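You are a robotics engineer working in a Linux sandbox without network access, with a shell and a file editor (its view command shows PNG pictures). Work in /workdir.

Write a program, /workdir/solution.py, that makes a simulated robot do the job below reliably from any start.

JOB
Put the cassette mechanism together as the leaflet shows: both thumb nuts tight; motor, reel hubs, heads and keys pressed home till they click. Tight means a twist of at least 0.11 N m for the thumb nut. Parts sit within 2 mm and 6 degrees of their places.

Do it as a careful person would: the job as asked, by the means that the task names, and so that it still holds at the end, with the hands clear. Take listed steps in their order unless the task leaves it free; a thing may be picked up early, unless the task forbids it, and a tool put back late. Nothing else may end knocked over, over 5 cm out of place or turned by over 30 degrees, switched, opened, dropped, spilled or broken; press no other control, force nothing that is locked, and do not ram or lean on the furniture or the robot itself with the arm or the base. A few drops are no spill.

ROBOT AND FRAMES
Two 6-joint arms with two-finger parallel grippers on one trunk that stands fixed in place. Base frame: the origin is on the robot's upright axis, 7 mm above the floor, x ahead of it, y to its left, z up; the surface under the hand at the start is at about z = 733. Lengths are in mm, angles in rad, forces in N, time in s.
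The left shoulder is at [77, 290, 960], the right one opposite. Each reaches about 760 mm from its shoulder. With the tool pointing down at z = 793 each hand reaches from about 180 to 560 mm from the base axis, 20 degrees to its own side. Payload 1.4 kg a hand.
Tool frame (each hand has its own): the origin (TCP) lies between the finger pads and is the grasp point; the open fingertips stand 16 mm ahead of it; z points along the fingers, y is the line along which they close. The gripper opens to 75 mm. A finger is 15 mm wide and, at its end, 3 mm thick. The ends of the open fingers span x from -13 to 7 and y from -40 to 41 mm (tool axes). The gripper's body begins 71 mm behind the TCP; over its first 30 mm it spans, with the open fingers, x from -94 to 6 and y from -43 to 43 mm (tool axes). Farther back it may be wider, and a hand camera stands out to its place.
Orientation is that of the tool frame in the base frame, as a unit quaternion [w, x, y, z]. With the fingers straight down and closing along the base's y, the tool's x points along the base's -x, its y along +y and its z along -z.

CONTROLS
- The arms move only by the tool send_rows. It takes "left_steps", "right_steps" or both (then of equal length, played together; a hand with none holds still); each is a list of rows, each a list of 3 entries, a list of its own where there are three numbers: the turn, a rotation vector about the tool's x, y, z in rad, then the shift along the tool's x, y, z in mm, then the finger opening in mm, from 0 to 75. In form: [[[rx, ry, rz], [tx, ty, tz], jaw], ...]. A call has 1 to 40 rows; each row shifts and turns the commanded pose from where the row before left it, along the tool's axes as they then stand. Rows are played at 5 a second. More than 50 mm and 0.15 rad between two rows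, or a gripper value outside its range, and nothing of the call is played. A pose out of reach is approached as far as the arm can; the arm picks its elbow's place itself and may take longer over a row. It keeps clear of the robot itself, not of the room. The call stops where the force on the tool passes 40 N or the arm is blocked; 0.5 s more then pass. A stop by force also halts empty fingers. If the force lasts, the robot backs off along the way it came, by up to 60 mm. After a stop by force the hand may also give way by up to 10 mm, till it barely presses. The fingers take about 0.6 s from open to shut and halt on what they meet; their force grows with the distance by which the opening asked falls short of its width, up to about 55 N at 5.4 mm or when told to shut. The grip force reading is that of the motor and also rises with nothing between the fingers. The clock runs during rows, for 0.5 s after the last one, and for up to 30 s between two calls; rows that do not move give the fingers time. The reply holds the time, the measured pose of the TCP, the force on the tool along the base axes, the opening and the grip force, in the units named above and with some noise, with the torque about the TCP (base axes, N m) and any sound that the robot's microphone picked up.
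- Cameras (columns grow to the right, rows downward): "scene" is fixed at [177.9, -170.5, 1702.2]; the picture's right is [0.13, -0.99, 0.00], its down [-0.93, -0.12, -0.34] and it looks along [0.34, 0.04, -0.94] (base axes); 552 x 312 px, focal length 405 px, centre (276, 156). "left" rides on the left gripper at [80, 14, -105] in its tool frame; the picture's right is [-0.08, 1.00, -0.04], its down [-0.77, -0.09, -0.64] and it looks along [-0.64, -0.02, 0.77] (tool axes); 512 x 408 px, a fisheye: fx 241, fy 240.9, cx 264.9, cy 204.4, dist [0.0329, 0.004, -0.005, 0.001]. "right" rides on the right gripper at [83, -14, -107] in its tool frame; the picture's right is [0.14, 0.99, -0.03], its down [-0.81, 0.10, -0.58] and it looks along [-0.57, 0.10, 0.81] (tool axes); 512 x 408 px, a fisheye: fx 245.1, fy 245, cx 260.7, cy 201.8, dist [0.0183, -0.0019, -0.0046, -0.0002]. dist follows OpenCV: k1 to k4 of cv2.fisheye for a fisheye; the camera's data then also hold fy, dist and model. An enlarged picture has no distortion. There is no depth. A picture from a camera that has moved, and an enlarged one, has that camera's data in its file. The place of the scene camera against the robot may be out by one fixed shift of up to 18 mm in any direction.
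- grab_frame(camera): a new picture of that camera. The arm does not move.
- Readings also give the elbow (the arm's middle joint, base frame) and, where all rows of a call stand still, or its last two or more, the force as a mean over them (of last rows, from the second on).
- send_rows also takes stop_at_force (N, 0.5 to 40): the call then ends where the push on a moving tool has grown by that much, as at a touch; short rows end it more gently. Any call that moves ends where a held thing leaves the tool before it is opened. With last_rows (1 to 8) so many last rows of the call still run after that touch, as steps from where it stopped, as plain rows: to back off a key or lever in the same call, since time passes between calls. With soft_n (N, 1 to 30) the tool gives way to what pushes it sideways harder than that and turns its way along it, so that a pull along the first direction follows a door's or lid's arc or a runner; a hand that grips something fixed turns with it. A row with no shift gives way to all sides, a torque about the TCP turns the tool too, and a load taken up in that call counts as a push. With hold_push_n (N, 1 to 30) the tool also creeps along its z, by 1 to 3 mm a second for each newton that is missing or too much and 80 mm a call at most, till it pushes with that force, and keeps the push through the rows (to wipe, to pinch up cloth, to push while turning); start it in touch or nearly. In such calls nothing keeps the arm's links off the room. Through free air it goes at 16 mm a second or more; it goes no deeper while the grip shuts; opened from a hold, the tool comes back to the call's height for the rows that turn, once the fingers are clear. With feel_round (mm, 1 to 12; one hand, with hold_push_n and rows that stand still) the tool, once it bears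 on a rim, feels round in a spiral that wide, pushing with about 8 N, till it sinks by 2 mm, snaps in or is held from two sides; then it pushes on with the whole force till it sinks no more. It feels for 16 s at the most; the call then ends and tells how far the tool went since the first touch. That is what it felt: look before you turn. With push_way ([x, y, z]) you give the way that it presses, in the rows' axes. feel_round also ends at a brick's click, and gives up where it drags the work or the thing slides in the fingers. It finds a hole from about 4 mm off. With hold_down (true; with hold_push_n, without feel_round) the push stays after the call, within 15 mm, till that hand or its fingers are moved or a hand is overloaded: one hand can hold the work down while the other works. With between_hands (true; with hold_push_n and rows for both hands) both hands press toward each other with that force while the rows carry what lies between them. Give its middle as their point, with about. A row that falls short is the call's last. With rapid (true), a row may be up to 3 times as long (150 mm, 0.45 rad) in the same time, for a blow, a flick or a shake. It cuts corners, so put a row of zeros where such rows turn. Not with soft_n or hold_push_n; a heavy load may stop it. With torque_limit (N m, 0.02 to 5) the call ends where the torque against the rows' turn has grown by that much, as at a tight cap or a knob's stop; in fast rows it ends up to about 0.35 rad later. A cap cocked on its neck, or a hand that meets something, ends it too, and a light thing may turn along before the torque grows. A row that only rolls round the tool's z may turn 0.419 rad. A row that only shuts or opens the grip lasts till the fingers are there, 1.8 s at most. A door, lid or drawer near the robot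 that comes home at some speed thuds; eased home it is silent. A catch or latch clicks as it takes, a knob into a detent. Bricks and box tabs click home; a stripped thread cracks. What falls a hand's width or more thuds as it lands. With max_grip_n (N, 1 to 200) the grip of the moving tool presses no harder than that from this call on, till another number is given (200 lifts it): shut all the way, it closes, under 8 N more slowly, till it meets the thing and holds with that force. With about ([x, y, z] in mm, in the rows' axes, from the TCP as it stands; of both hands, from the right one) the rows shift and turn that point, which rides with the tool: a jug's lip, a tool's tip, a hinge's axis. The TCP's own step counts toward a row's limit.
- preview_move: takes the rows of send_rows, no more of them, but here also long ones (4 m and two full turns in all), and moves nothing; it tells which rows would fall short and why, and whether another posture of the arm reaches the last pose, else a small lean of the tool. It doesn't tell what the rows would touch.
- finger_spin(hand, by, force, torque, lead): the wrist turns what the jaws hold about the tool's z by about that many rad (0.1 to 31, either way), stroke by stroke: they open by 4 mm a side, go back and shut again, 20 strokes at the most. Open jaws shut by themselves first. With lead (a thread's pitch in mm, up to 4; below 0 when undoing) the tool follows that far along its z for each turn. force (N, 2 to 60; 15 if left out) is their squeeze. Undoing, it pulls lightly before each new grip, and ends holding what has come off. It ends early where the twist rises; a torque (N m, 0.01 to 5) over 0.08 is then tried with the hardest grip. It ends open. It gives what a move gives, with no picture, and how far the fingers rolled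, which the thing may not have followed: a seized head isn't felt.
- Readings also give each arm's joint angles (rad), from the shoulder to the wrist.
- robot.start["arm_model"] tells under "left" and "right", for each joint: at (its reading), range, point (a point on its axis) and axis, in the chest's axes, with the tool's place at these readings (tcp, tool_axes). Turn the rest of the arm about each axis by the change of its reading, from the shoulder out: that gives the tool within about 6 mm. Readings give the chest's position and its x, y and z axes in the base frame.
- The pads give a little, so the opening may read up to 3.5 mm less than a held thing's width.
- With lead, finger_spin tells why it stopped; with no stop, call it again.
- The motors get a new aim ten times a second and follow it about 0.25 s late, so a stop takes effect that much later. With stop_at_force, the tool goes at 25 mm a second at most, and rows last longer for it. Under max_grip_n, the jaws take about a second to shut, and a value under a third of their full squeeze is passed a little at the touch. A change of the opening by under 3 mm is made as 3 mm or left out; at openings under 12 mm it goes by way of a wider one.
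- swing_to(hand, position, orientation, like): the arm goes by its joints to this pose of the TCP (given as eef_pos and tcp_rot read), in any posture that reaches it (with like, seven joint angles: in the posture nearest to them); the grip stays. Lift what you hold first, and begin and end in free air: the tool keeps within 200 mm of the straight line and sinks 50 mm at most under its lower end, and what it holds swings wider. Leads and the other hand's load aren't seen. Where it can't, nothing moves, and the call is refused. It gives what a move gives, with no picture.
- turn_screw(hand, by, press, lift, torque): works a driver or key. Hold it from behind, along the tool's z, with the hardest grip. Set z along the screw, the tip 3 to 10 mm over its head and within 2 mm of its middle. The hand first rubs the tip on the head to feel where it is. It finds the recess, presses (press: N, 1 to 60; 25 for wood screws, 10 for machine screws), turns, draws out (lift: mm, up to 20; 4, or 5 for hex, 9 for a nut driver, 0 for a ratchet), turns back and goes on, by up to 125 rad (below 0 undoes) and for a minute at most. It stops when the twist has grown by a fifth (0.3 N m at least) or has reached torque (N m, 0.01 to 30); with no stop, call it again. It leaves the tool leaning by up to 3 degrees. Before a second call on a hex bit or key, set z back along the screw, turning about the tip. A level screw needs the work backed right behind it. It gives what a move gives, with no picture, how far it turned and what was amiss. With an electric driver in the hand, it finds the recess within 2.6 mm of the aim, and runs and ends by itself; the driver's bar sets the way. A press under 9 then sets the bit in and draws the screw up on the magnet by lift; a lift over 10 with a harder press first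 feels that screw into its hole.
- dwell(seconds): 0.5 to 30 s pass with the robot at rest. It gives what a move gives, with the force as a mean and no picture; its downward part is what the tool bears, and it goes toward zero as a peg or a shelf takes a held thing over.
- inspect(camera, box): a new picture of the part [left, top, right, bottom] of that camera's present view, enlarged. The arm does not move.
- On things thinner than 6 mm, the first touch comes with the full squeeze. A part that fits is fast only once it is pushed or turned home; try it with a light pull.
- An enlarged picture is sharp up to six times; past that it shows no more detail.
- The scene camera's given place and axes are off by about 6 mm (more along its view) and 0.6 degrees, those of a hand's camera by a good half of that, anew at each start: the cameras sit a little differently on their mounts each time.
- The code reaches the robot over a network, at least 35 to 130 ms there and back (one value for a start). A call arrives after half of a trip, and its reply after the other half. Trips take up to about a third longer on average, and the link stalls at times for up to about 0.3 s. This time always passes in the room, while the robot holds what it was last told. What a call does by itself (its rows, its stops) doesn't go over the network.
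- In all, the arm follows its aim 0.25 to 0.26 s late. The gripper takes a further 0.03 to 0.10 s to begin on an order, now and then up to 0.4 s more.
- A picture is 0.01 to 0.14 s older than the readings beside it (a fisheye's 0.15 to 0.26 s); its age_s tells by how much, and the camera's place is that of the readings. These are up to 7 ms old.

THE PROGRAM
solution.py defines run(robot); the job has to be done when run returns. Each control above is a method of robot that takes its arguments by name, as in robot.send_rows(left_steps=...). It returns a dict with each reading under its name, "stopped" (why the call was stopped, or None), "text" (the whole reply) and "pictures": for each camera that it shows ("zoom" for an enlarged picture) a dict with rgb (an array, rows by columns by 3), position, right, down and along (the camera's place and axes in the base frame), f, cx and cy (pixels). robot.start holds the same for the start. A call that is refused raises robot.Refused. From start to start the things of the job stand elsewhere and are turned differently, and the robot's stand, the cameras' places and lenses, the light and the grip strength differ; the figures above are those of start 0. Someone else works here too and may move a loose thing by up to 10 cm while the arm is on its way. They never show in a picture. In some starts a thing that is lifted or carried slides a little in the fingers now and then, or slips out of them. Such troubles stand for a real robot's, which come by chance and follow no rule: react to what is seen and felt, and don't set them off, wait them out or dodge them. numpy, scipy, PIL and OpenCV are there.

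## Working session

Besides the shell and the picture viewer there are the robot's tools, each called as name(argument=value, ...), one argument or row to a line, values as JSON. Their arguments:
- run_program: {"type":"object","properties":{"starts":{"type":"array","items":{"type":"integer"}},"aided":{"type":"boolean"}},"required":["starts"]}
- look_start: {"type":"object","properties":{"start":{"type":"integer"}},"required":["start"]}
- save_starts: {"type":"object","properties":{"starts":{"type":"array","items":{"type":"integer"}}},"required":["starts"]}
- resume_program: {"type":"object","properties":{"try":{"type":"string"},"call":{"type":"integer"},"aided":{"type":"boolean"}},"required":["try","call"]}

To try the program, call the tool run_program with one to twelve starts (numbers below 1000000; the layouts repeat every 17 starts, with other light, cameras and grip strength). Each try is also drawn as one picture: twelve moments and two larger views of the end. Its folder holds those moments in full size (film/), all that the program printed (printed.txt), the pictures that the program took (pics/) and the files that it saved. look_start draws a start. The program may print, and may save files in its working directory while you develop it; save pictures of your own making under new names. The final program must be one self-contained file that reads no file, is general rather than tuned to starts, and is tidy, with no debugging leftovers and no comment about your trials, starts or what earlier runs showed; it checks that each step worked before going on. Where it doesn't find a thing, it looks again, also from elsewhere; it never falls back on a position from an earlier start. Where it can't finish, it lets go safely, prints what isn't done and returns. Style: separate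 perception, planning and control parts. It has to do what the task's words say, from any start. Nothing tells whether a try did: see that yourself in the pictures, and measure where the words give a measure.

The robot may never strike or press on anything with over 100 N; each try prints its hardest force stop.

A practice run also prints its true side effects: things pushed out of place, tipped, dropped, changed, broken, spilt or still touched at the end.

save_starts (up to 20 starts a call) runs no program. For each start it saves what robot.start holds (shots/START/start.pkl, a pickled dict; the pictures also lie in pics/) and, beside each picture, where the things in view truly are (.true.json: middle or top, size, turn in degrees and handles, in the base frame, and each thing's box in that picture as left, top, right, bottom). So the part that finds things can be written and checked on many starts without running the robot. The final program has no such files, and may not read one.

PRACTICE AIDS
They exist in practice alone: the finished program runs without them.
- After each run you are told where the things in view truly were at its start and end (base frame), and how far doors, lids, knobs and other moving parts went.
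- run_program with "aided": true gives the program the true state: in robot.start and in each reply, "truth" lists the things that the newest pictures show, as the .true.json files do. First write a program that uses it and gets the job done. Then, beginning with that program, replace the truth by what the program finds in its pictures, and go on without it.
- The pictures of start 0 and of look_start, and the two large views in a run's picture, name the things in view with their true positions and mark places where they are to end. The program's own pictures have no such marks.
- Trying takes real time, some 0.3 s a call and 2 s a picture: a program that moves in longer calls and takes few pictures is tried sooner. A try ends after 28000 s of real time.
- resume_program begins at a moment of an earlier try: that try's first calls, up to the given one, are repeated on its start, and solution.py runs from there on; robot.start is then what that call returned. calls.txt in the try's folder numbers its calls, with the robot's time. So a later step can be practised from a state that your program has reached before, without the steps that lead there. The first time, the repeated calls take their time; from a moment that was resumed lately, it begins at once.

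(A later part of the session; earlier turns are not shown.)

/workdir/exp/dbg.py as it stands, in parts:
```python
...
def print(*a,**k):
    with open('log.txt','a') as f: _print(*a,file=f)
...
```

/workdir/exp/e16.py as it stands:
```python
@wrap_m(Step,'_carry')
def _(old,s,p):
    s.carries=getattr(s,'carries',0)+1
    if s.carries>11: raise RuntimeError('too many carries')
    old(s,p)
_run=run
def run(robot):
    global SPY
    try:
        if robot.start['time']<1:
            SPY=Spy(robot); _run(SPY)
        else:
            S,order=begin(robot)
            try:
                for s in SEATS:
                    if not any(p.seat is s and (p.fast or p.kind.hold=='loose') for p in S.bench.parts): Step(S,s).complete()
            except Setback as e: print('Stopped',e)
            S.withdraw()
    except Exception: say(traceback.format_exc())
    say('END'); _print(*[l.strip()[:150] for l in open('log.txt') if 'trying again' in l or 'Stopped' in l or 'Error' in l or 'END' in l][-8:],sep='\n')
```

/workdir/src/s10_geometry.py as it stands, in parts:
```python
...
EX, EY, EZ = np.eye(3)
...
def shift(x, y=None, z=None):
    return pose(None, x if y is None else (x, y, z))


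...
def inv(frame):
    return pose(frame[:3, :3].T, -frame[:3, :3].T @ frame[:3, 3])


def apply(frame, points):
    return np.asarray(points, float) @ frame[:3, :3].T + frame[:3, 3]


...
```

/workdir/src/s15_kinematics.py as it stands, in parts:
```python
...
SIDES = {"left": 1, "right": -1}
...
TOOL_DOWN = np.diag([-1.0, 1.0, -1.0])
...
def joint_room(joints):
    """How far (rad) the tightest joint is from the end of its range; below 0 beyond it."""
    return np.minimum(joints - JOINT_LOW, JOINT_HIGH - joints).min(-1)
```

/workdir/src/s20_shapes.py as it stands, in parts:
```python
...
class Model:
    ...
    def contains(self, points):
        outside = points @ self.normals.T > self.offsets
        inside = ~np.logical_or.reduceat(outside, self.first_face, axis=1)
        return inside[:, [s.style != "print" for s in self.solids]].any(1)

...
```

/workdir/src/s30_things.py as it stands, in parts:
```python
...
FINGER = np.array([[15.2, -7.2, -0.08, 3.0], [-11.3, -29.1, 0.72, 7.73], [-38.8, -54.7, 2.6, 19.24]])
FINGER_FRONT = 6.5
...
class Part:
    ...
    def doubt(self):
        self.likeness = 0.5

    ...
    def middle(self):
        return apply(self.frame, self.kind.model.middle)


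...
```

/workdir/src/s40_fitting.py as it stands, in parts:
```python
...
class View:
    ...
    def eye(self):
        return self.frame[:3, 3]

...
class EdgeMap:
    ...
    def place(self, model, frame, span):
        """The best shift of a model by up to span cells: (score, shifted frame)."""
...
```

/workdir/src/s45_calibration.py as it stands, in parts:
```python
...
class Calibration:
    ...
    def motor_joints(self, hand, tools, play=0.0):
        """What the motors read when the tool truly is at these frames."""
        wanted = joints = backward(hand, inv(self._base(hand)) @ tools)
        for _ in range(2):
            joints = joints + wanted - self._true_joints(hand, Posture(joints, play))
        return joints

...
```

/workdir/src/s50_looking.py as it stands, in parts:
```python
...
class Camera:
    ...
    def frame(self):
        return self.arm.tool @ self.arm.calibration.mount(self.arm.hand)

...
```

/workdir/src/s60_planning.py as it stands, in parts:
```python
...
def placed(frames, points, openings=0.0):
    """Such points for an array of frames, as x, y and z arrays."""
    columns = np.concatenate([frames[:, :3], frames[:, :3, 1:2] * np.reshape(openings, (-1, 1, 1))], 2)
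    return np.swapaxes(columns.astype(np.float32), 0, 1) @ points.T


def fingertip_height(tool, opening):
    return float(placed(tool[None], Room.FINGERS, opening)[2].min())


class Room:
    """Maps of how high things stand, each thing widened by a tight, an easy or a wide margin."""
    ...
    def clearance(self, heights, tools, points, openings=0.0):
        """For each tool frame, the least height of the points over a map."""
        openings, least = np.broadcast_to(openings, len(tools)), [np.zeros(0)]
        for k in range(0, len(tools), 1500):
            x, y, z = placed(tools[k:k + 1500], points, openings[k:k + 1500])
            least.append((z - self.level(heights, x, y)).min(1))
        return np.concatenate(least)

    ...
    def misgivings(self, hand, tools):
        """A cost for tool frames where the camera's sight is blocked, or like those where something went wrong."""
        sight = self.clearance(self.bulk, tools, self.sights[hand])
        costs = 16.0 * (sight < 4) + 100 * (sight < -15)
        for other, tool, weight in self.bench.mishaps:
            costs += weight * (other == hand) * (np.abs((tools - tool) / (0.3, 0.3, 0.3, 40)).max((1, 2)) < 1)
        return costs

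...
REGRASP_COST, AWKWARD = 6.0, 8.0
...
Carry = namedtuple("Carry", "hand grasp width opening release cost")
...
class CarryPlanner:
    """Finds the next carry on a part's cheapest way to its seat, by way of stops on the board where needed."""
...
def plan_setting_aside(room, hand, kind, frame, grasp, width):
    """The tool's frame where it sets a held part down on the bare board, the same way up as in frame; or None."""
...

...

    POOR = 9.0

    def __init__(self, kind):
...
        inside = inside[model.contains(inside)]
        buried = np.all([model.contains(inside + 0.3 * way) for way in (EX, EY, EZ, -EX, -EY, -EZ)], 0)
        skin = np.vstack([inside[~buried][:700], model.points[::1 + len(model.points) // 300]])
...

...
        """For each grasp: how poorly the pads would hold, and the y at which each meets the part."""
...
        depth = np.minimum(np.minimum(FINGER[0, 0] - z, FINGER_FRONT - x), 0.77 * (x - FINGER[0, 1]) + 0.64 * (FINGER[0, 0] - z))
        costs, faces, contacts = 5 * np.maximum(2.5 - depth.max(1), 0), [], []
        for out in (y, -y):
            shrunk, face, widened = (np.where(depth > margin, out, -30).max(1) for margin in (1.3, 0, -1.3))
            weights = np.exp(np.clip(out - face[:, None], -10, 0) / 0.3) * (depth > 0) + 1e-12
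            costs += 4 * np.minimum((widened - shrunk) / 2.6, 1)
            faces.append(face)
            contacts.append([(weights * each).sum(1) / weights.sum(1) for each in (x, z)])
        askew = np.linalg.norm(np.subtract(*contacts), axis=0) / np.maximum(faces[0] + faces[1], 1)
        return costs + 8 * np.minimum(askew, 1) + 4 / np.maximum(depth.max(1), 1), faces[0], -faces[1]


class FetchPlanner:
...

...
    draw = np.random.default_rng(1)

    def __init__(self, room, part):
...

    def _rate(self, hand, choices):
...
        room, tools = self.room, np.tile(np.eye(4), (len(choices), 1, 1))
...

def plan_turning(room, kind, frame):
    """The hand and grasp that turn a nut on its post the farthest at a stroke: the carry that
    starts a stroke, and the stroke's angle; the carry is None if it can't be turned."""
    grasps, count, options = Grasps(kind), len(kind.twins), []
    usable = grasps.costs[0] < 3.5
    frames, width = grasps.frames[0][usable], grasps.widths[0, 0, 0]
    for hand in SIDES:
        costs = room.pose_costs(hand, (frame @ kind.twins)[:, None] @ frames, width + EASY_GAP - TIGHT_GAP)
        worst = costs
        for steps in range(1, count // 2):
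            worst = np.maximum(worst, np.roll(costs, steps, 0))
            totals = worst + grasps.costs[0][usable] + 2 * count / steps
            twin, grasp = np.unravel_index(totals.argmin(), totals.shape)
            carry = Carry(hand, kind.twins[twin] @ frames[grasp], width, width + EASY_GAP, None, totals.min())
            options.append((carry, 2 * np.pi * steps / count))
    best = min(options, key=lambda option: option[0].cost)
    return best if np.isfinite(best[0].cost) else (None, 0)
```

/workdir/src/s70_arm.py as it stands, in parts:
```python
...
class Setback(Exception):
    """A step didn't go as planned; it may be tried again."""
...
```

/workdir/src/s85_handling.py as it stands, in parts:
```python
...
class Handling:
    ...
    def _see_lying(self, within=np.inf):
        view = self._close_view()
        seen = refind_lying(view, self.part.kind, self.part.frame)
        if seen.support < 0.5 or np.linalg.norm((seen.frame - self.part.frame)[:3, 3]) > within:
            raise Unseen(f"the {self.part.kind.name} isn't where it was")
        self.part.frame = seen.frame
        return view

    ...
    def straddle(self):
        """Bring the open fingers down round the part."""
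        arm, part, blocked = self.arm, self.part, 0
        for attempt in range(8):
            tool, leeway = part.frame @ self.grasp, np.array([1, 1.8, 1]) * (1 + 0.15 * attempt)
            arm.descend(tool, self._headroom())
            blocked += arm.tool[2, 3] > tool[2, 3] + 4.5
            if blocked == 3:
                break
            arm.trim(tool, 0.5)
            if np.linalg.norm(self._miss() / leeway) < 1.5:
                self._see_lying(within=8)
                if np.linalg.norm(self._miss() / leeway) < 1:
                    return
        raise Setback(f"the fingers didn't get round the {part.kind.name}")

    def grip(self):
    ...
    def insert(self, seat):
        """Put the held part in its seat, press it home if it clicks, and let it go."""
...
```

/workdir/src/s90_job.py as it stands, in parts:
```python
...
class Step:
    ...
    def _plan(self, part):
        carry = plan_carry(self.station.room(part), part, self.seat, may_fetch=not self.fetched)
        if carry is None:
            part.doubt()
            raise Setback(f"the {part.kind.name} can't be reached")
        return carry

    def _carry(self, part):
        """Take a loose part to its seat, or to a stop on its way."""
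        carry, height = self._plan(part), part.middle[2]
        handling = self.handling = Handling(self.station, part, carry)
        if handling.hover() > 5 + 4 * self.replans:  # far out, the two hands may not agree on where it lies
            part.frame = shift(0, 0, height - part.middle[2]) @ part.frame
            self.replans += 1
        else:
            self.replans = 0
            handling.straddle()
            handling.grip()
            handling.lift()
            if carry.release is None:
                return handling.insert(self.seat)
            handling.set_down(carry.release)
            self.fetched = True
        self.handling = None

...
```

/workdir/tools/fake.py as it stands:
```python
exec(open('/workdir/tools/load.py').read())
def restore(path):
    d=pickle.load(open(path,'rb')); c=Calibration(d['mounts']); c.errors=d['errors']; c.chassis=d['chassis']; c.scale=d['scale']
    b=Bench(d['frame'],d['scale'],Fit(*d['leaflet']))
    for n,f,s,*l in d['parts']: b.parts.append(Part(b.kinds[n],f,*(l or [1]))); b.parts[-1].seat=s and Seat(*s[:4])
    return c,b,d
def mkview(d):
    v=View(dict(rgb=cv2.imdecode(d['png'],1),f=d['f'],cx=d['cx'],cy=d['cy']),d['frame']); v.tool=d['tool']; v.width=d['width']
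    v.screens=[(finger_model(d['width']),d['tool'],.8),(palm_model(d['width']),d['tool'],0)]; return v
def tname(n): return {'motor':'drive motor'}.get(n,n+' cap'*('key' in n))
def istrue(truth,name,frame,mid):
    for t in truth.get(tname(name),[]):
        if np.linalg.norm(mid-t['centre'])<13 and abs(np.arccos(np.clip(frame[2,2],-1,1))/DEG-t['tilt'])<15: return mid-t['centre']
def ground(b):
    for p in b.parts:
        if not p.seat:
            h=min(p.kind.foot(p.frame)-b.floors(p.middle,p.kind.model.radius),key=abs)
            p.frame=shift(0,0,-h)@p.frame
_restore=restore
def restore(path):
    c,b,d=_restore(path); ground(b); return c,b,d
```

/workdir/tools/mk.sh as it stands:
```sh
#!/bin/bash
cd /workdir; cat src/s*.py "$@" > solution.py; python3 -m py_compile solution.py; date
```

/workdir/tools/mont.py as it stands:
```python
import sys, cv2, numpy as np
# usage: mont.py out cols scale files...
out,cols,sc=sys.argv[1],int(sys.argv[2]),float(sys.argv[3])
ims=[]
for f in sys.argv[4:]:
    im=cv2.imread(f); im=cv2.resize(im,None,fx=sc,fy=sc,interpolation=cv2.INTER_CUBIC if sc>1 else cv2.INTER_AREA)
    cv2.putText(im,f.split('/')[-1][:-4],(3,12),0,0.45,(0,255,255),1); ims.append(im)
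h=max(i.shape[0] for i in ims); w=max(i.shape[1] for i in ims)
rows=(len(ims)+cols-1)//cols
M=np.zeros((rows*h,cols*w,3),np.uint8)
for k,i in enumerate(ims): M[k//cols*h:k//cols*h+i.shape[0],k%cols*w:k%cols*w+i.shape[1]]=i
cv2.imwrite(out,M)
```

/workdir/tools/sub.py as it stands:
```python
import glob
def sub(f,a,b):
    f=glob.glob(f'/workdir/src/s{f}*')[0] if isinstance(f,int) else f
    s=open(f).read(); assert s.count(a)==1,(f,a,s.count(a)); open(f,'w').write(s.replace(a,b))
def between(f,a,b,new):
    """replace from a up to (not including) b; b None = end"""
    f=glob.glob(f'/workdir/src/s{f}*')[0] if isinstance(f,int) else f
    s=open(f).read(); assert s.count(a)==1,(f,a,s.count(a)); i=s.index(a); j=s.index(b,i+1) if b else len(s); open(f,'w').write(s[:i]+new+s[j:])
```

View /tmp/m.png

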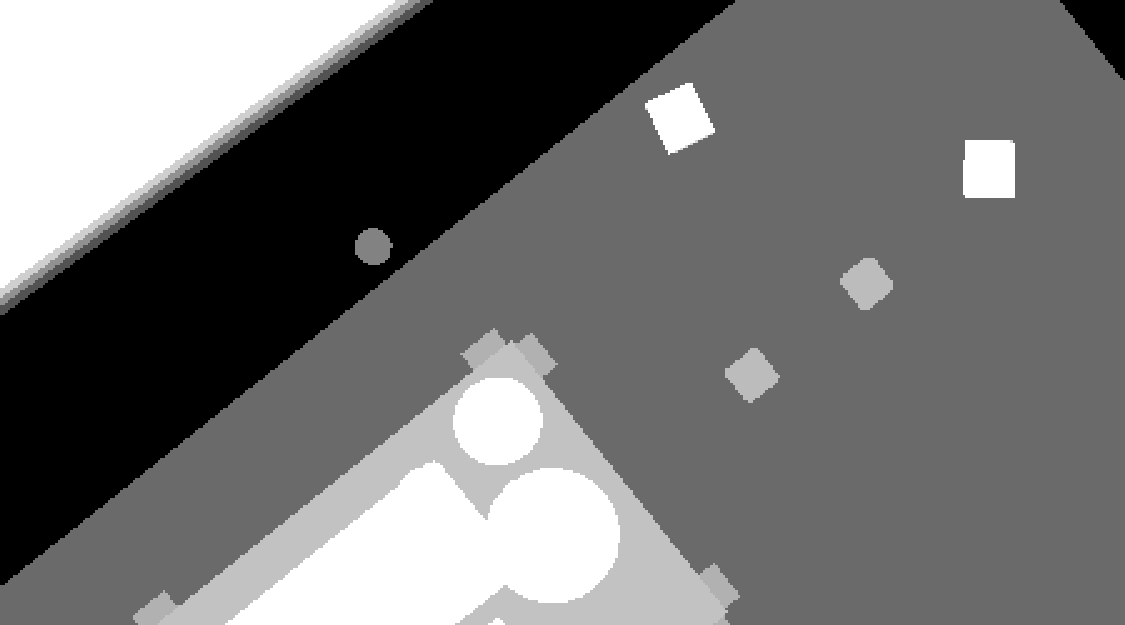

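```bash
cd /workdir && python3 - <<'E'
import sys; sys.path.insert(0,'tools')
from sub import *
between(60,'class FetchPlanner:','def plan_turning','''class Pinches:
    """Rates grasps of any bearing on a kind of part."""

    POOR = 9.0

    def __init__(self, kind):
        model = kind.plain
        inside = np.random.default_rng(1).uniform(model.corners.min(0), model.corners.max(0), (16000, 3))
        inside = inside[model.contains(inside)]
        buried = np.all([model.contains(inside + 0.3 * way) for way in (EX, EY, EZ, -EX, -EY, -EZ)], 0)
        skin = np.vstack([inside[~buried][:700], model.points[::1 + len(model.points) // 300]])
        self.skin = np.c_[skin, np.tile((1, 0), (len(skin), 1))].astype(np.float32)

    def rate(self, grasps):
        """For each grasp: how poorly the pads would hold, and the y at which each meets the part."""
        x, y, z = placed(np.linalg.inv(grasps), self.skin)
        depth = np.minimum(np.minimum(FINGER[0, 0] - z, FINGER_FRONT - x), 0.77 * (x - FINGER[0, 1]) + 0.64 * (FINGER[0, 0] - z))
        costs, faces, contacts = 5 * np.maximum(2.5 - depth.max(1), 0), [], []
        for out in (y, -y):
            shrunk, face, widened = (np.where(depth > margin, out, -30).max(1) for margin in (1.3, 0, -1.3))
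            weights = np.exp(np.clip(out - face[:, None], -10, 0) / 0.3) * (depth > 0) + 1e-12
            costs += 4 * np.minimum((widened - shrunk) / 2.6, 1)
            faces.append(face)
            contacts.append([(weights * each).sum(1) / weights.sum(1) for each in (x, z)])
        askew = np.linalg.norm(np.subtract(*contacts), axis=0) / np.maximum(faces[0] + faces[1], 1)
        return costs + 8 * np.minimum(askew, 1) + 4 / np.maximum(depth.max(1), 1), faces[0], -faces[1]


class FetchPlanner:
    """Finds a grasp that gets a part out of an awkward place, by improving on random ones."""

    # The tool's yaw, its leans sideways and forward; the x and z in its frame of the part's middle; the fingers' gap.
    LOW, HIGH = np.array([[-np.pi, -0.6, -1.0, -14, 5, 3], [np.pi, 0.6, 1.0, 12, 26, 8]])
    draw = np.random.default_rng(1)

    def __init__(self, room, part):
        self.room, self.part, self.pinches = room, part, Pinches(part.kind)  # the room has the part in it

    def _rate(self, hand, choices):
        """For each choice: the cost of its pinch, how far it lacks room, the tool's frame, the width held and the opening."""
        room, tools = self.room, np.tile(np.eye(4), (len(choices), 1, 1))
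        tools[:, :3, :3] = Rotation.from_euler("ZXY", choices[:, :3]).as_matrix() @ TOOL_DOWN
        tools[:, :3, 3] = self.part.middle - tools[:, :3, 0] * choices[:, 3:4] - tools[:, :3, 2] * choices[:, 4:5]
        pinch, one, other = self.pinches.rate(inv(self.part.frame) @ tools)
        widths, gaps = np.maximum(one - other, 0), np.clip(choices[:, 5], self.LOW[5], self.HIGH[5])
        tools[:, :3, 3] += tools[:, :3, 1] * (one + other)[:, None] / 2
        joints = np.min([joint_room(room.calibration.motor_joints(hand, shift(0, 0, rise) @ tools)) for rise in (0, 35)], 0)
        lacks = [1.2 - room.clearance(room.tight, tools, room.FINGERS, widths + gaps),
                 (4 - room.clearance(room.wide, tools, room.bodies[hand])) / 2, (0.06 - joints) * 20]
        pinch += np.abs(choices[:, 1]) + 0.4 * (self.HIGH[5] - gaps) + room.misgivings(hand, tools)
        return pinch, np.log1p(np.maximum(lacks, 0)).sum(0), tools, widths, widths + gaps

    def plan(self, most):
        """The best carry whose pinch costs no more than that, with its release left open; or None."""
        options = []
        for hand in SIDES:
            choices = self.draw.uniform(self.LOW, self.HIGH, (12000, 6))
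            for spread in np.geomspace(0.08, 0.004, 12):
                pinch, lack, tools, widths, openings = (np.concatenate(column) for column in zip(
                    *[self._rate(hand, choices[k:k + 1000]) for k in range(0, len(choices), 1000)]))
                order = np.argsort(pinch + 6 * lack)[:80]
                choices = np.tile(choices[order], (20, 1))
                choices[80:] += spread * (self.HIGH - self.LOW) * self.draw.normal(size=choices[80:].shape)
            best = order[0]
            if pinch[best] < most and lack[best] < 0.7 and tools[best, 1, 3] * SIDES[hand] > -230:
                options.append(Carry(hand, inv(self.part.frame) @ tools[best], widths[best], openings[best], None,
                                     pinch[best] + 6 * lack[best]))
        return min(options, key=lambda carry: carry.cost, default=None)


def plan_carry(room, part, seat, may_fetch):
    """How to take a part next on its way to a seat, or None; room is without the part.
    One that lies awkwardly is first fetched to a better place."""
    bench, proud = room.bench, 2 * ("head" in seat.kind and not part.seat)
    carry = CarryPlanner(room, part.kind, bench.frame @ shift(seat.place + proud * EZ)).plan(part.frame)
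    if not part.seat and (carry is None or may_fetch and carry.cost > AWKWARD):
        fetch = FetchPlanner(Room(bench, room.calibration), part).plan(Pinches.POOR + 6 * (carry is None))
        release = fetch and plan_setting_aside(room, fetch.hand, part.kind, part.frame, fetch.grasp, fetch.width)
        if release is not None:
            return fetch._replace(release=release)
    return carry


''')
E
cat > /tmp/a.py <<'E'
exec(open('/workdir/tools/fake.py').read())
np.set_printoptions(precision=2,suppress=True,linewidth=170)
c,b,d=restore('runs/037_start84/st/0867_plan.pkl')
p=[p for p in b.parts if p.kind.name=='pinch roller'][0]
f0=p.frame
for dx in (-6,-4,-3,-2,-1,0):
    p.frame=shift(dx,0,0)@f0
    for seed in (0,1,2):
        r=FetchPlanner(Room(b,c),p).plan(15)
        print(dx,seed,r and (r.hand,np.array([r.width,r.opening-r.width,r.cost]),Rotation.from_matrix((p.frame@r.grasp)[:3,:3]@TOOL_DOWN).as_euler('ZXY',True).round(),apply(inv(r.grasp),p.kind.model.middle),round(fingertip_height(p.frame@r.grasp,r.opening)-b.table_top,1)))
E
python3 /tmp/a.py
```

```text
-6 0 ('left', array([11.86,  7.39,  8.01]), array([ 33., -25., -35.]), array([ 8.3 , -0.37, 16.7 ]), np.float64(1.2))
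-6 1 ('left', array([7.82, 8.  , 8.69]), array([ 50., -36.,  -7.]), array([ 6.09, -0.98, 19.44]), np.float64(1.2))
-6 2 None
-4 0 ('left', array([11.34,  7.78,  7.58]), array([ 33., -24., -34.]), array([ 5.88, -0.3 , 18.57]), np.float64(1.5))
-4 1 None
-4 2 ('left', array([6.47, 8.  , 8.81]), array([ 58., -36.,  -7.]), array([ 5.35, -1.41, 20.41]), np.float64(1.9))
-3 0 ('left', array([13.78,  6.84,  7.89]), array([-38., -10., -49.]), array([ 7.06,  0.65, 17.74]), np.float64(4.4))
-3 1 ('left', array([12.49,  8.  ,  8.1 ]), array([ 34., -24., -35.]), array([ 6.93, -0.03, 17.67]), np.float64(1.3))
-3 2 ('left', array([13.71,  3.82,  5.38]), array([-29.,  -3., -46.]), array([ 9.62,  0.25, 15.51]), np.float64(6.4))
-2 0 ('left', array([13.67,  3.71,  3.54]), array([-30.,   0., -46.]), array([ 9.28, -0.01, 13.27]), np.float64(5.2))
-2 1 ('left', array([13.69,  4.62,  3.19]), array([-30.,  -1., -46.]), array([ 9.15,  0.07, 13.27]), np.float64(4.9))
-2 2 ('left', array([13.68,  6.79,  5.03]), array([-28.,  -7., -46.]), array([10.1 ,  0.64, 13.89]), np.float64(4.6))
-1 0 ('left', array([13.71,  4.39,  2.96]), array([-30.,  -2., -47.]), array([ 8.8 ,  0.16, 13.3 ]), np.float64(4.5))
-1 1 ('left', array([13.74,  4.81,  2.76]), array([-31.,   0., -47.]), array([ 8.51, -0.  , 14.59]), np.float64(5.5))
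-1 2 ('left', array([13.75,  4.73,  2.82]), array([-31.,   0., -47.]), array([ 8.56,  0.02, 14.48]), np.float64(5.5))
0 0 ('left', array([13.74,  5.99,  2.27]), array([-35.,  -1., -48.]), array([ 8.29,  0.05, 14.78]), np.float64(5.4))
0 1 ('left', array([13.76,  5.85,  2.16]), array([-29.,  -0., -45.]), array([ 7.13,  0.02, 15.53]), np.float64(5.2))
0 2 ('left', array([13.82,  4.9 ,  2.57]), array([-32.,  -1., -46.]), array([ 7.12,  0.06, 15.22]), np.float64(4.7))
```

```bash
cd /workdir && python3 - <<'E'
import sys; sys.path.insert(0,'tools')
from sub import *
sub(85,'''        raise Setback(f"the fingers didn't get round the {part.kind.name}")
''','''        if part.seat or not self._could_pinch():
            raise Setback(f"the fingers didn't get round the {part.kind.name}")

    def _could_pinch(self):
        """Whether the fingers, though short of the grasp, are seen to be far enough round the part."""
        self._see_lying(within=8)
        cost, one, other = np.ravel(Pinches(self.part.kind).rate((inv(self.part.frame) @ self.arm.tool)[None]))
        return cost < 0.7 * Pinches.POOR and 2 * max(one, -other) < self.arm.width + 0.5
''')
sub(90,'''        carry, height = self._plan(part), part.middle[2]
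''','''        carry = self._plan(part)
''')
sub(90,'''  # far out, the two hands may not agree on where it lies
            part.frame = shift(0, 0, height - part.middle[2]) @ part.frame
''','''  # it has been moved, or the arm errs that much out there
            part.doubt()
''')
E
tools/mk.sh exp/dbg.py exp/e16.py
```

```text
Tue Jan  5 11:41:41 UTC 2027
```

run_program(
  starts=[101,118],
  aided=true,
)

```text
start 101: the program ran to its end; ended at 2557 s after 1112 calls; force stops 1, the hardest at 53 N; side effects: cd play head is still touched; cd hub1 is still touched; picture: runs/039_start101/film.png
truly, at the start (base frame, mm): flywheel middle [442.0, -128.0, 746.0], turned -107.0 degrees; idler gear middle [564.0, 146.0, 746.0], turned 164.0 degrees; cam gear middle [394.0, 74.0, 746.0], turned 105.0 degrees; reel gear middle [324.0, 31.0, 746.0], turned -131.0 degrees; reel gear middle [422.0, 365.0, 746.0], turned 60.0 degrees; deck plate middle [310.0, 129.0, 754.0], turned 128.0 degrees; drive motor middle [438.0, -20.0, 754.0], turned -104.0 degrees; thumb nut middle [649.0, -303.0, 745.0], turned -98.0 degrees; reel hub middle [678.0, -5.0, 747.0], turned -179.0 degrees; thumb nut middle [644.0, -372.0, 736.0], turned -19.0 degrees; reel hub middle [557.0, -261.0, 747.0], turned 135.0 degrees; play head middle [333.0, 181.0, 745.0], turned 98.0 degrees; erase head middle [638.0, -145.0, 744.0], turned 170.0 degrees; record key cap middle [726.0, -203.0, 746.0], turned 178.0 degrees; play key cap middle [747.0, -79.0, 746.0], turned 26.0 degrees; wind key cap middle [496.0, -157.0, 746.0], turned 108.0 degrees
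truly, at the end (base frame, mm): flywheel middle [476.0, -34.0, 758.0], turned 180.0 degrees; idler gear middle [492.0, -1.0, 757.0], turned 122.0 degrees; cam gear middle [467.0, 85.0, 759.0], turned 118.0 degrees; reel gear middle [499.0, 26.0, 757.0], turned -177.0 degrees; reel gear middle [494.0, 68.0, 757.0], turned -46.0 degrees; deck plate middle [493.0, 49.0, 770.0], turned -83.0 degrees; pinch roller middle [693.0, 43.0, 736.0], turned 35.0 degrees; drive motor middle [527.0, -40.0, 763.0], turned -156.0 degrees; thumb nut middle [499.0, 102.0, 772.0], turned 84.0 degrees; reel hub middle [495.0, 68.0, 774.0], turned 142.0 degrees; thumb nut middle [519.0, 0.0, 771.0], turned 153.0 degrees; reel hub middle [500.0, 26.0, 774.0], turned 127.0 degrees; play head middle [515.0, 19.0, 778.0], turned -51.0 degrees; erase head middle [443.0, 71.0, 764.0], turned -85.0 degrees; record key cap middle [726.0, -203.0, 746.0], turned 178.0 degrees; play key cap middle [748.0, -79.0, 746.0], turned 26.0 degrees
play head: the chassis can't be made out; trying again
play head: the chassis can't be made out; trying again
play head: the chassis can't be made out; trying again
play head: the chassis can't be made out; trying again
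play head: the chassis can't be made out; trying again
if NF[0]>MAXFAIL or s.mishaps>=7 or s.searches>2: raise RuntimeError('too many setbacks')
RuntimeError: too many setbacks
#1112 t=2556 cpu=522 END

start 118: the program ran to its end; ended at 2109 s after 987 calls; force stops 0; side effects: cd roller is still touched; picture: runs/039_start118/film.png
truly, at the start (base frame, mm): flywheel middle [442.0, -128.0, 746.0], turned -107.0 degrees; idler gear middle [564.0, 146.0, 746.0], turned 164.0 degrees; cam gear middle [394.0, 74.0, 746.0], turned 105.0 degrees; reel gear middle [324.0, 31.0, 746.0], turned -131.0 degrees; reel gear middle [422.0, 365.0, 746.0], turned 60.0 degrees; deck plate middle [310.0, 129.0, 754.0], turned 128.0 degrees; drive motor middle [438.0, -20.0, 754.0], turned -104.0 degrees; thumb nut middle [649.0, -303.0, 745.0], turned -98.0 degrees; thumb nut middle [644.0, -372.0, 736.0], turned -19.0 degrees; reel hub middle [557.0, -261.0, 747.0], turned 135.0 degrees; play head middle [333.0, 181.0, 745.0], turned 98.0 degrees; erase head middle [638.0, -145.0, 744.0], turned 170.0 degrees; record key cap middle [726.0, -203.0, 746.0], turned 178.0 degrees; play key cap middle [747.0, -79.0, 746.0], turned 26.0 degrees; wind key cap middle [496.0, -157.0, 746.0], turned 108.0 degrees; stop key cap middle [532.0, -211.0, 746.0], turned 92.0 degrees
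truly, at the end (base frame, mm): flywheel middle [578.0, -28.0, 754.0], turned -49.0 degrees; idler gear middle [574.0, 9.0, 754.0], turned 138.0 degrees; cam gear middle [507.0, 69.0, 754.0], turned 154.0 degrees; reel gear middle [566.0, 36.0, 754.0], turned -127.0 degrees; reel gear middle [540.0, 69.0, 754.0], turned -149.0 degrees; deck plate middle [547.0, 52.0, 766.0], turned -52.0 degrees; pinch roller middle [690.0, 44.0, 736.0], turned 61.0 degrees; drive motor middle [624.0, -6.0, 762.0], turned -81.0 degrees; thumb nut middle [525.0, 101.0, 769.0], turned 72.0 degrees; reel hub middle [566.0, 36.0, 771.0], turned 158.0 degrees; thumb nut middle [595.0, 24.0, 769.0], turned -154.0 degrees; reel hub middle [540.0, 69.0, 771.0], turned 172.0 degrees; play head middle [512.0, 21.0, 758.0], turned -51.0 degrees; erase head middle [495.0, 44.0, 759.0], turned -52.0 degrees; record key cap middle [726.0, -203.0, 746.0], turned 178.0 degrees; play key cap middle [747.0, -79.0, 746.0], turned 26.0 degrees
pinch roller: the pinch roller isn't where it was; trying again
pinch roller: the pinch roller isn't where it was; trying again
pinch roller: the left arm was stopped: out of reach; trying again
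pinch roller: the pinch roller can't be reached; trying again
pinch roller: the pinch roller isn't where it was; trying again
if NF[0]>MAXFAIL or s.mishaps>=7 or s.searches>2: raise RuntimeError('too many setbacks')
RuntimeError: too many setbacks
#987 t=2109 cpu=356 END
```

```bash
cd /workdir && grep -n -E "REPLY|trying|=====|PLAN|FETCH" runs/039_start101/log.txt | cut -c1-260 | tail -60
```

```text
35:#92 t=204 cpu=71 ===== 0 reel gear
36:#92 t=204 cpu=71 PLAN reel gear [422.68 364.16 739.16] ('left', np.float64(10.8), np.float64(20.8), 'cost', np.float64(2.4), 'tilt', 0, None)
55:#118 t=245 cpu=75 ===== 1 reel gear
56:#118 t=245 cpu=75 PLAN reel gear [323.61  30.79 739.1 ] ('left', np.float64(10.8), np.float64(20.8), 'cost', np.float64(2.7), 'tilt', -23, None)
73:#142 t=280 cpu=78 ===== 2 idler gear
74:#142 t=280 cpu=78 PLAN idler gear [563.54 145.14 739.11] ('left', np.float64(10.8), np.float64(20.8), 'cost', np.float64(4.2), 'tilt', 30, None)
94:#169 t=324 cpu=82 ===== 3 cam gear
95:#169 t=324 cpu=82 PLAN cam gear [393.5   72.62 739.08] ('left', np.float64(10.8), np.float64(20.8), 'cost', np.float64(2.5), 'tilt', 8, None)
112:#193 t=361 cpu=85 ===== 4 motor
113:#193 t=361 cpu=86 PLAN motor [437.3  -19.86 739.04] ('left', np.float64(29.4), np.float64(39.4), 'cost', np.float64(2.6), 'tilt', 37, None)
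124:   #210 REPLY None ['heard: snap']
131:#216 t=396 cpu=88 ===== 5 flywheel
132:#216 t=396 cpu=89 PLAN flywheel [ 442.35 -129.05  739.12] ('right', np.float64(10.8), np.float64(20.8), 'cost', np.float64(4.9), 'tilt', 30, None)
161:#253 t=460 cpu=93 PLAN flywheel [577.53 -27.27 746.85] ('right', np.float64(10.8), np.float64(20.8), 'cost', np.float64(5.1), 'tilt', 30, None)
172:#268 t=481 cpu=94 ===== 6 deck plate
173:#268 t=481 cpu=94 PLAN deck plate [303.8  128.13 749.03] ('left', np.float64(25.1), np.float64(35.1), 'cost', np.float64(1.9), 'tilt', -15, None)
190:#293 t=525 cpu=98 ===== 7 thumb nut
191:#293 t=525 cpu=99 PLAN thumb nut [ 650.07 -302.2   739.4 ] ('right', np.float64(18.9), np.float64(28.9), 'cost', np.float64(2.3), 'tilt', 42, None)
298:   #439 REPLY stopped in row 8 (left hand): the torque grew by the amount asked; the commanded pose is now the measured one ['stopped in row 8 (left hand): the torque grew by the amount asked; the commanded pose is now the measured one']
304:   #446 REPLY stopped in row 3 (left hand): the torque grew by the amount asked; the commanded pose is now the measured one ['stopped in row 3 (left hand): the torque grew by the amount asked; the commanded pose is now the measured one']
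311:#451 t=911 cpu=107 ===== 8 thumb nut
313:#454 t=920 cpu=112 PLAN thumb nut [ 645.18 -374.65  730.3 ] ('right', np.float64(18.9), np.float64(28.9), 'cost', np.float64(2.1), 'tilt', 37, None)
408:   #603 REPLY stopped in row 6 (left hand): the torque grew by the amount asked; the commanded pose is now the measured one ['stopped in row 6 (left hand): the torque grew by the amount asked; the commanded pose is now the measured one']
413:   #609 REPLY stopped in row 3 (left hand): the torque grew by the amount asked; the commanded pose is now the measured one ['stopped in row 3 (left hand): the torque grew by the amount asked; the commanded pose is now the measured one']
420:#614 t=1276 cpu=120 ===== 9 reel hub
423:#619 t=1294 cpu=125 PLAN reel hub [678.7   -6.91 739.05] ('right', np.float64(10.1), np.float64(16.1), 'cost', np.float64(7.3), 'tilt', 53, None)
437:   #640 REPLY None ['heard: snap']
443:#646 t=1334 cpu=128 ===== 10 reel hub
445:#648 t=1338 cpu=134 PLAN reel hub [ 558.   -260.79  739.13] ('right', np.float64(10.1), np.float64(20.1), 'cost', np.float64(3.4), 'tilt', 30, None)
461:   #672 REPLY None ['heard: snap']
467:#678 t=1389 cpu=137 ===== 11 erase head
468:#678 t=1389 cpu=162 PLAN erase head [ 637.21 -142.5   744.18] ('right', np.float64(17.7), np.float64(27.7), 'cost', np.float64(5.6), 'tilt', 46, (array([428., -33., 757.]), 22))
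482:#698 t=1451 cpu=184 PLAN erase head [428.   -38.68 744.89] ('right', np.float64(17.7), np.float64(27.7), 'cost', np.float64(4.8), 'tilt', -15, (array([358.,  50., 755.]), 53))
492:#714 t=1504 cpu=185 PLAN erase head [365.29  44.69 744.04] ('left', np.float64(11.8), np.float64(21.8), 'cost', np.float64(5.2), 'tilt', -37, None)
575:#825 t=1674 cpu=202 PLAN erase head [493.38  43.47 754.79] ('left', np.float64(10.0), np.float64(20.0), 'cost', np.float64(1.6), 'tilt', 8, None)
587:   #840 REPLY None ['heard: snap']
593:#846 t=1712 cpu=204 ===== 12 play head
595:#848 t=1716 cpu=243 PLAN play head [329.08 180.66 745.13] ('right', np.float64(17.7), np.float64(27.7), 'cost', np.float64(3.4), 'tilt', 46, (array([373.,  42., 757.]), 23))
607:#867 t=1789 cpu=275 PLAN play head [373.02  49.16 746.57] ('left', np.float64(11.8), np.float64(21.8), 'cost', np.float64(2.5), 'tilt', -38, None)
660:play head: the play head didn't find its seat; trying again
661:   #927 REPLY stopped in row 20 (left hand): the force on the tool passed its limit at 53 N (the readings are from after the stop); the commanded pose is now the measured one ['stopped in row 20 (left hand): the force on the tool passed its limit at 53 N (
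665:#937 t=1971 cpu=315 PLAN play head [379.37  57.96 746.41] ('left', np.float64(11.8), np.float64(21.8), 'cost', np.float64(2.5), 'tilt', -37, None)
675:play head: the chassis can't be made out; trying again
679:#961 t=2049 cpu=349 PLAN play head [363.84  52.49 746.42] ('left', np.float64(11.8), np.float64(21.8), 'cost', np.float64(2.5), 'tilt', -37, None)
688:play head: the chassis can't be made out; trying again
692:#991 t=2145 cpu=385 PLAN play head [364.84  53.18 746.56] ('left', np.float64(11.8), np.float64(21.8), 'cost', np.float64(2.5), 'tilt', -38, None)
703:play head: the chassis can't be made out; trying again
707:#1017 t=2237 cpu=421 PLAN play head [367.54  50.98 746.43] ('left', np.float64(11.8), np.float64(21.8), 'cost', np.float64(2.5), 'tilt', -37, None)
720:play head: the chassis can't be made out; trying again
724:#1044 t=2322 cpu=454 PLAN play head [365.96  51.73 746.43] ('left', np.float64(11.8), np.float64(21.8), 'cost', np.float64(2.5), 'tilt', -38, None)
735:play head: the chassis can't be made out; trying again
739:#1076 t=2421 cpu=490 PLAN play head [365.67  51.11 746.56] ('left', np.float64(11.8), np.float64(21.8), 'cost', np.float64(2.5), 'tilt', -38, None)
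748:play head: the chassis can't be made out; trying again
752:#1100 t=2506 cpu=520 PLAN play head [366.07  51.49 746.42] ('left', np.float64(11.8), np.float64(21.8), 'cost', np.float64(2.5), 'tilt', -37, None)
760:play head: the chassis can't be made out; trying again
802:    say('=====',k,s.seat.kind); old(s); save(s.station,ORDER,f'seat{k}')
```

```bash
cd /workdir && sed -n '/===== 13/,$p' runs/039_start118/log.txt | cut -c1-220 | head -90
```

```text
#930 t=1961 cpu=299 ===== 13 pinch roller
#930 t=1961 cpu=299 PLAN pinch roller [692.59  41.65 731.36] None
#930 t=1961 cpu=304 FETCH ('left', np.float32(13.5), np.float64(5.1), array([-30.,  -4., -47.]))
#933 t=1972 cpu=304    lying 0.76 [-9.8  5.6  1.1] [-0. -0.  0.]
#935 t=1975 cpu=305   spot [702.  43. 743.] pinch roller 0.82 up [0. 0. 1.] (array([ 1.66, -0.74,  0.82]), 0)
#935 t=1975 cpu=305 PLAN pinch roller [694.68  42.28 731.4 ] None
#935 t=1975 cpu=309 FETCH ('left', np.float32(13.9), np.float64(3.1), array([-44.,  -2., -49.]))
#938 t=1986 cpu=309    lying 0.89 [-7.3  3.9 -0.6] [-0. -0.  0.]
#939 t=1989 cpu=309    desc [ 6.6 -1.2 10.6] Fz 1.6
#940 t=1992 cpu=309    desc [ 4.4 -0.8  8.2] Fz 1.4
#941 t=1994 cpu=309    desc [ 4.9 -0.9  6.8] Fz 3.7
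#942 t=1994 cpu=309    lying 0.85 [-2.3  1.1 -2.4] [-0. -0.  0.]
pinch roller: the fingers didn't get round the pinch roller; trying again
#945 t=2000 cpu=313   spot [701.  43. 746.] pinch roller 0.72 up [-0. -0.  1.] (array([ 0.52, -1.08,  0.79]), 0)
#945 t=2000 cpu=314 PLAN pinch roller [690.54  42.93 731.38] None
#945 t=2000 cpu=318 FETCH None
pinch roller: the pinch roller can't be reached; trying again
#947 t=2011 cpu=319   spot [691.  43. 737.] pinch roller 0.7 up [-0.  0.  1.] (array([-3.73,  0.46,  0.59]), 0)
#947 t=2011 cpu=319 PLAN pinch roller [686.26  44.49 731.17] None
#947 t=2011 cpu=323 FETCH ('left', np.float32(14.9), np.float64(5.0), array([ 10., -19., -37.]))
#950 t=2020 cpu=323    lying 0.41 [-11.3  -3.4   3. ] [-2.  5. -1.]
pinch roller: the pinch roller isn't where it was; trying again
#953 t=2024 cpu=324   spot [686.  44. 737.] pinch roller 0.74 up [ 0. -0.  1.] (array([ 0.06, -3.25,  0.83]), 0)
#953 t=2024 cpu=324 PLAN pinch roller [690.08  40.75 731.41] None
#953 t=2024 cpu=329 FETCH ('left', np.float32(8.0), np.float64(9.2), array([ 41., -35., -19.]))
#956 t=2035 cpu=329    lying 0.85 [-3.2  0.2  0.5] [-0. -0.  0.]
#957 t=2038 cpu=329    desc [ 0.8 -0.2  0.7] Fz 0.8
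#958 t=2038 cpu=329    lying 0.27 [-3.1 -2.5  0.7] [-2. -0.  1.]
pinch roller: the pinch roller isn't where it was; trying again
#963 t=2046 cpu=330   spot [692.  43. 737.] pinch roller 0.72 up [0. 0. 1.] (array([ 0.44, -2.27,  0.82]), 0)
#963 t=2046 cpu=330 PLAN pinch roller [690.44  41.73 731.4 ] None
#963 t=2046 cpu=334 FETCH ('left', np.float32(7.8), np.float64(11.1), array([ 49., -36., -10.]))
#966 t=2056 cpu=335    lying 0.79 [-5.5 -3.6 -0.3] [ 0. -0.  0.]
#968 t=2058 cpu=336   spot [696.  44. 740.] pinch roller 0.75 up [0. 0. 1.] (array([ 1.18, -1.18,  0.83]), 0)
#968 t=2058 cpu=336 PLAN pinch roller [691.2   42.83 731.41] None
#968 t=2058 cpu=340 FETCH ('left', np.float32(13.8), np.float64(7.9), array([ 31., -22., -38.]))
#971 t=2069 cpu=341    lying 0.39 [-5.2 -2.6  0. ] [-2.  5. -1.]
pinch roller: the pinch roller isn't where it was; trying again
#974 t=2073 cpu=342   spot [691.  43. 737.] pinch roller 0.72 up [0. 0. 1.] (array([ 0.36, -2.58,  0.79]), 0)
#974 t=2073 cpu=342 PLAN pinch roller [690.37  41.42 731.37] None
#974 t=2073 cpu=346 FETCH ('left', np.float32(10.9), np.float64(10.2), array([ 12., -25., -33.]))
#977 t=2083 cpu=346    lying 0.73 [-10.5  -0.8   0.2] [ 0. -0.  0.]
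#978 t=2086 cpu=346    desc [-1.4  1.  -4.3] Fz 0.1
   #979 REPLY None ['left hand out of reach, approached as far as the arm can: row 10 (row 10: the arm is stretched; short by 4.0 mm and 0.0 rad)']
pinch roller: the left arm was stopped: out of reach; trying again
#982 t=2093 cpu=347   spot [699.  45. 742.] pinch roller 0.75 up [0. 0. 1.] (array([ 0.42, -1.18,  0.81]), 0)
#982 t=2093 cpu=347 PLAN pinch roller [690.44  42.84 731.4 ] None
#982 t=2093 cpu=351 FETCH None
pinch roller: the pinch roller can't be reached; trying again
#984 t=2099 cpu=352   spot [690.  43. 737.] pinch roller 0.75 up [0. 0. 1.] (array([ 0.94, -1.83,  0.84]), 0)
#984 t=2099 cpu=352 PLAN pinch roller [690.96  42.18 731.43] None
#984 t=2099 cpu=356 FETCH ('left', np.float32(14.0), np.float64(8.0), array([-32., -22., -48.]))
#987 t=2109 cpu=356    lying 0.47 [-8.4  2.8 -0.3] [-3.  5. -1.]
pinch roller: the pinch roller isn't where it was; trying again
#987 t=2109 cpu=356 Traceback (most recent call last):
  File "solution.py", line 2476, in complete
    self._carry(self._locate())
    ~~~~~~~~~~~^^^^^^^^^^^^^^^^
  File "solution.py", line 2647, in <lambda>
    old=getattr(cls,name); setattr(cls,name,lambda *a,**k: f(old,*a,**k))
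                                                           ~^^^^^^^^^^^^
  File "solution.py", line 2777, in _
    old(s,p)
    ~~~^^^^^
  File "solution.py", line 2515, in _carry
    if handling.hover() > 5 + 4 * self.replans:  # it has been moved, or the arm errs that much out there
       ~~~~~~~~~~~~~~^^
  File "solution.py", line 2232, in hover
    self._see_lying()
    ~~~~~~~~~~~~~~~^^
  File "solution.py", line 2169, in _see_lying
    raise Unseen(f"the {self.part.kind.name} isn't where it was")
<run_path>.Unseen: the pinch roller isn't where it was

During handling of the above exception, another exception occurred:

Traceback (most recent call last):
  File "solution.py", line 2783, in run
    SPY=Spy(robot); _run(SPY)
                    ~~~~^^^^^
  File "solution.py", line 2586, in run
    Step(station, left[0]).complete()
    ~~~~~~~~~~~~~~~~~~~~~~~~~~~~~~~^^
  File "solution.py", line 2647, in <lambda>
    old=getattr(cls,name); setattr(cls,name,lambda *a,**k: f(old,*a,**k))
                                                           ~^^^^^^^^^^^^
  File "solution.py", line 2746, in _
    say('=====',k,s.seat.kind); old(s); save(s.station,ORDER,f'seat{k}')
                                ~~~^^^
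  File "solution.py", line 2484, in complete
```

```bash
cd /workdir
sed -n '607,680p' runs/039_start101/log.txt | cut -c1-200; sed -n '922,936p' runs/039_start101/calls.txt
```

```text
#867 t=1789 cpu=275 PLAN play head [373.02  49.16 746.57] ('left', np.float64(11.8), np.float64(21.8), 'cost', np.float64(2.5), 'tilt', -38, None)
#871 t=1832 cpu=275    lying 0.82 [ 1.3  0.8 -1. ] [ 1. -0.  0.]
#872 t=1836 cpu=275    desc [-1.4  1.   0.3] Fz 1.7
#873 t=1836 cpu=275    lying 0.81 [-1.   0.3  0.3] [0. 0. 0.]
#874 t=1839 cpu=275    desc [ 0.2  1.2 -0.1] Fz -0.2
#875 t=1839 cpu=275    lying 0.81 [ 1.3 -0.1  0.3] [ 0. -0. -0.]
#876 t=1841 cpu=275    fingers 0 -> 10.3 [ 0.5 -1.3 -0.1]
#876 t=1841 cpu=275    nearness 0 grip 56.8
#878 t=1843 cpu=275    held 0.87 [-0.5 -0.  -0.1] [2. 2. 2.]
#881 t=1851 cpu=276    held 0.71 [-0.3 -0.   0.3] [ 0. -0. -0.]
#882 t=1851 cpu=276    seat 0.32 ch [-0.5  0.4  3.5] OFF [-1.62  1.18 12.25] [ 3.  -0.4  0.9]
#883 t=1854 cpu=276    desc [ 0.5 -0.1 -0.5] Fz 0.9
#884 t=1854 cpu=277    held 0.59 [ 0.2 -0.   0.1] [-0.  2.  0.]
#885 t=1854 cpu=278    seat 0.67 ch [-0.5  0.7 -0.1] OFF [-0.9   0.32  6.56] [ 0.   1.5 -0. ]
#886 t=1858 cpu=278    desc [ 0.7  1.8 -0.7] Fz 0.5
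#887 t=1861 cpu=278    desc [-1.  -0.4  0.1] Fz 0.7
#888 t=1863 cpu=278    desc [0.  0.2 0.4] Fz 1.0
#889 t=1863 cpu=278    held 0.6 [-3.4 -0.1 -2.1] [1. 2. 1.]
#890 t=1863 cpu=279    seat 0.68 ch [-4.5  0.6  0.9] OFF [-4.55  0.39 10.58] [ 0.3  1.3 -0.3]
#891 t=1867 cpu=279    desc [ 1.1 -0.1  1.7] Fz 1.7
#892 t=1869 cpu=279    desc [ 1.5 -0.4  1.6] Fz 2.2
#893 t=1872 cpu=279    desc [ 0.4 -0.3  1.4] Fz 1.7
#894 t=1872 cpu=279    held 0.54 [-7.   1.1 -4.2] [ 3. -3.  2.]
#895 t=1872 cpu=280    seat 0.7 ch [ 0.4  0.1 -0.6] OFF [-0.26 -1.18 17.28] [ 0.5 -3.3 -3.6]
#896 t=1876 cpu=280    desc [ 4.1 -2.   8.7] Fz 10.6
#897 t=1878 cpu=280    desc [ 5.9 -4.3  9. ] Fz 4.0
#898 t=1881 cpu=280    desc [ 4.8 -4.   8.6] Fz 5.3
#899 t=1883 cpu=280    desc [ 1.8 -1.7  8.2] Fz 10.1
#900 t=1886 cpu=280    desc [ 4.5 -3.4  8. ] Fz 7.3
#901 t=1888 cpu=280    desc [ 5.9 -3.5  7.6] Fz 8.0
#902 t=1890 cpu=280    desc [ 6.3 -3.7  7.5] Fz 7.9
#903 t=1893 cpu=280    desc [ 4.9 -2.8  7.4] Fz 8.5
#904 t=1895 cpu=280    desc [ 4.8 -2.3  7.1] Fz 8.9
#905 t=1898 cpu=280    desc [ 4.8 -2.7  6.7] Fz 11.6
#906 t=1900 cpu=280    desc [ 4.4 -2.4  6.5] Fz 11.9
#907 t=1903 cpu=280    desc [ 3.5 -2.3  6. ] Fz 13.9
#908 t=1905 cpu=280    desc [ 3.6 -2.2  6.2] Fz 11.6
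#909 t=1908 cpu=280    desc [ 3.6 -2.4  6.1] Fz 12.6
#910 t=1910 cpu=280    desc [ 3.9 -2.3  5.7] Fz 14.0
#911 t=1912 cpu=280    desc [ 3.5 -2.3  5.7] Fz 12.7
#912 t=1915 cpu=280    desc [ 3.  -2.   5.7] Fz 13.1
#913 t=1917 cpu=280    desc [ 2.9 -2.   5.1] Fz 14.2
#914 t=1920 cpu=280    desc [ 3.6 -2.1  5.4] Fz 12.8
#915 t=1922 cpu=280    desc [ 3.2 -2.2  5. ] Fz 13.8
#916 t=1925 cpu=280    desc [ 3.  -2.3  4.7] Fz 15.2
#917 t=1927 cpu=280    desc [ 3.  -2.5  4.4] Fz 16.1
#918 t=1930 cpu=280    desc [ 2.5 -2.3  4.2] Fz 16.2
#919 t=1932 cpu=280    desc [ 2.3 -2.   4. ] Fz 15.7
#920 t=1934 cpu=280    desc [ 2.4 -1.9  3.7] Fz 16.1
#921 t=1937 cpu=280    desc [ 2.2 -1.9  3.5] Fz 15.8
#922 t=1939 cpu=280    desc [ 1.7 -1.6  3.2] Fz 16.9
#923 t=1942 cpu=280    desc [ 1.7 -1.4  3. ] Fz 17.7
#924 t=1944 cpu=280    desc [ 1.7 -1.7  3. ] Fz 16.5
play head: the play head didn't find its seat; trying again
   #927 REPLY stopped in row 20 (left hand): the force on the tool passed its limit at 53 N (the readings are from after the stop); the commanded pose is now the measured one ['stopped in row 20 (left
#932 t=1962 cpu=281    sink [-0.1 -0.8 -5.8] F [-0.2  0.9  1.7]
#934 t=1965 cpu=281    fingers 17.1 -> 17.5 [-0.3 -0.2 -0.3]
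#937 t=1971 cpu=281   spot [368.  48. 746.] play head 0.8 up [-1. -0.  0.] (array([ 1.11, -0.95, -0.58]), 90)
#937 t=1971 cpu=315 PLAN play head [379.37  57.96 746.41] ('left', np.float64(11.8), np.float64(21.8), 'cost', np.float64(2.5), 'tilt', -37, None)
#940 t=2008 cpu=316    lying 0.87 [ 1.4 -0.1 -1.3] [ 1. -1.  0.]
#941 t=2012 cpu=316    desc [-0.7  0.3  0.6] Fz 0.7
#942 t=2012 cpu=316    lying 0.89 [-0.7  0.  -0.2] [-0.  1.  0.]
#943 t=2015 cpu=316    desc [-0.8  0.2 -0.7] Fz 2.2
#944 t=2015 cpu=316    lying 0.8 [-1.2 -0.1  0.3] [ 0. -1.  0.]
#945 t=2017 cpu=316    fingers 0 -> 10.3 [-0.  -0.1  0.5]
#945 t=2017 cpu=316    nearness 0 grip 56.9
#947 t=2019 cpu=316    held 0.85 [ 0.5 -0.1 -0.5] [2. 2. 2.]
#950 t=2027 cpu=316    held 0.8 [-1.1 -0.1  1.6] [ 0. -0.  1.]
play head: the chassis can't be made out; trying again
#956 t=2041 cpu=317    sink [-0.4  0.8 -4.5] F [-0.6  1.5  1.3]
#958 t=2043 cpu=317    fingers 16.6 -> 16.1 [-0.9 -1.1 -0. ]
#961 t=2049 cpu=318   spot [362.  52. 746.] play head 0.83 up [-1. -0.  0.] (array([ 0.57, -0.4 , -0.58]), 90)
#961 t=2049 cpu=349 PLAN play head [363.84  52.49 746.42] ('left', np.float64(11.8), np.float64(21.8), 'cost', np.float64(2.5), 'tilt', -37, None)
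#964 t=2086 cpu=349    lying 0.83 [ 0.9 -0.1 -1.5] [1. 1. 0.]
922 1939.3 s send_rows
923 1941.7 s send_rows
924 1944.1 s send_rows
925 1945.4 s send_rows
926 1947.4 s send_rows
927 1952.2 s send_rows
928 1953.4 s send_rows
929 1955.5 s send_rows
930 1957.8 s send_rows
931 1960.7 s send_rows
932 1962.1 s send_rows
933 1963.3 s send_rows
934 1964.6 s send_rows
935 1966.7 s send_rows
936 1970.7 s send_rows
```

```bash
cd /workdir && ls runs/039_start101/ov | awk -F_ '$1>=878 && $1<=895' | tr '\n' ' '; cd runs/039_start101/ov && python3 /workdir/tools/mont.py /tmp/m.png 4 0.8 0881* 0882* 0884* 0885* 0889* 0890* 0894* 0895*
```

```text
0878_held.jpg 0881_held.jpg 0882_seat.jpg 0884_held.jpg 0885_seat.jpg 0889_held.jpg 0890_seat.jpg 0894_held.jpg 0895_seat.jpg 
```

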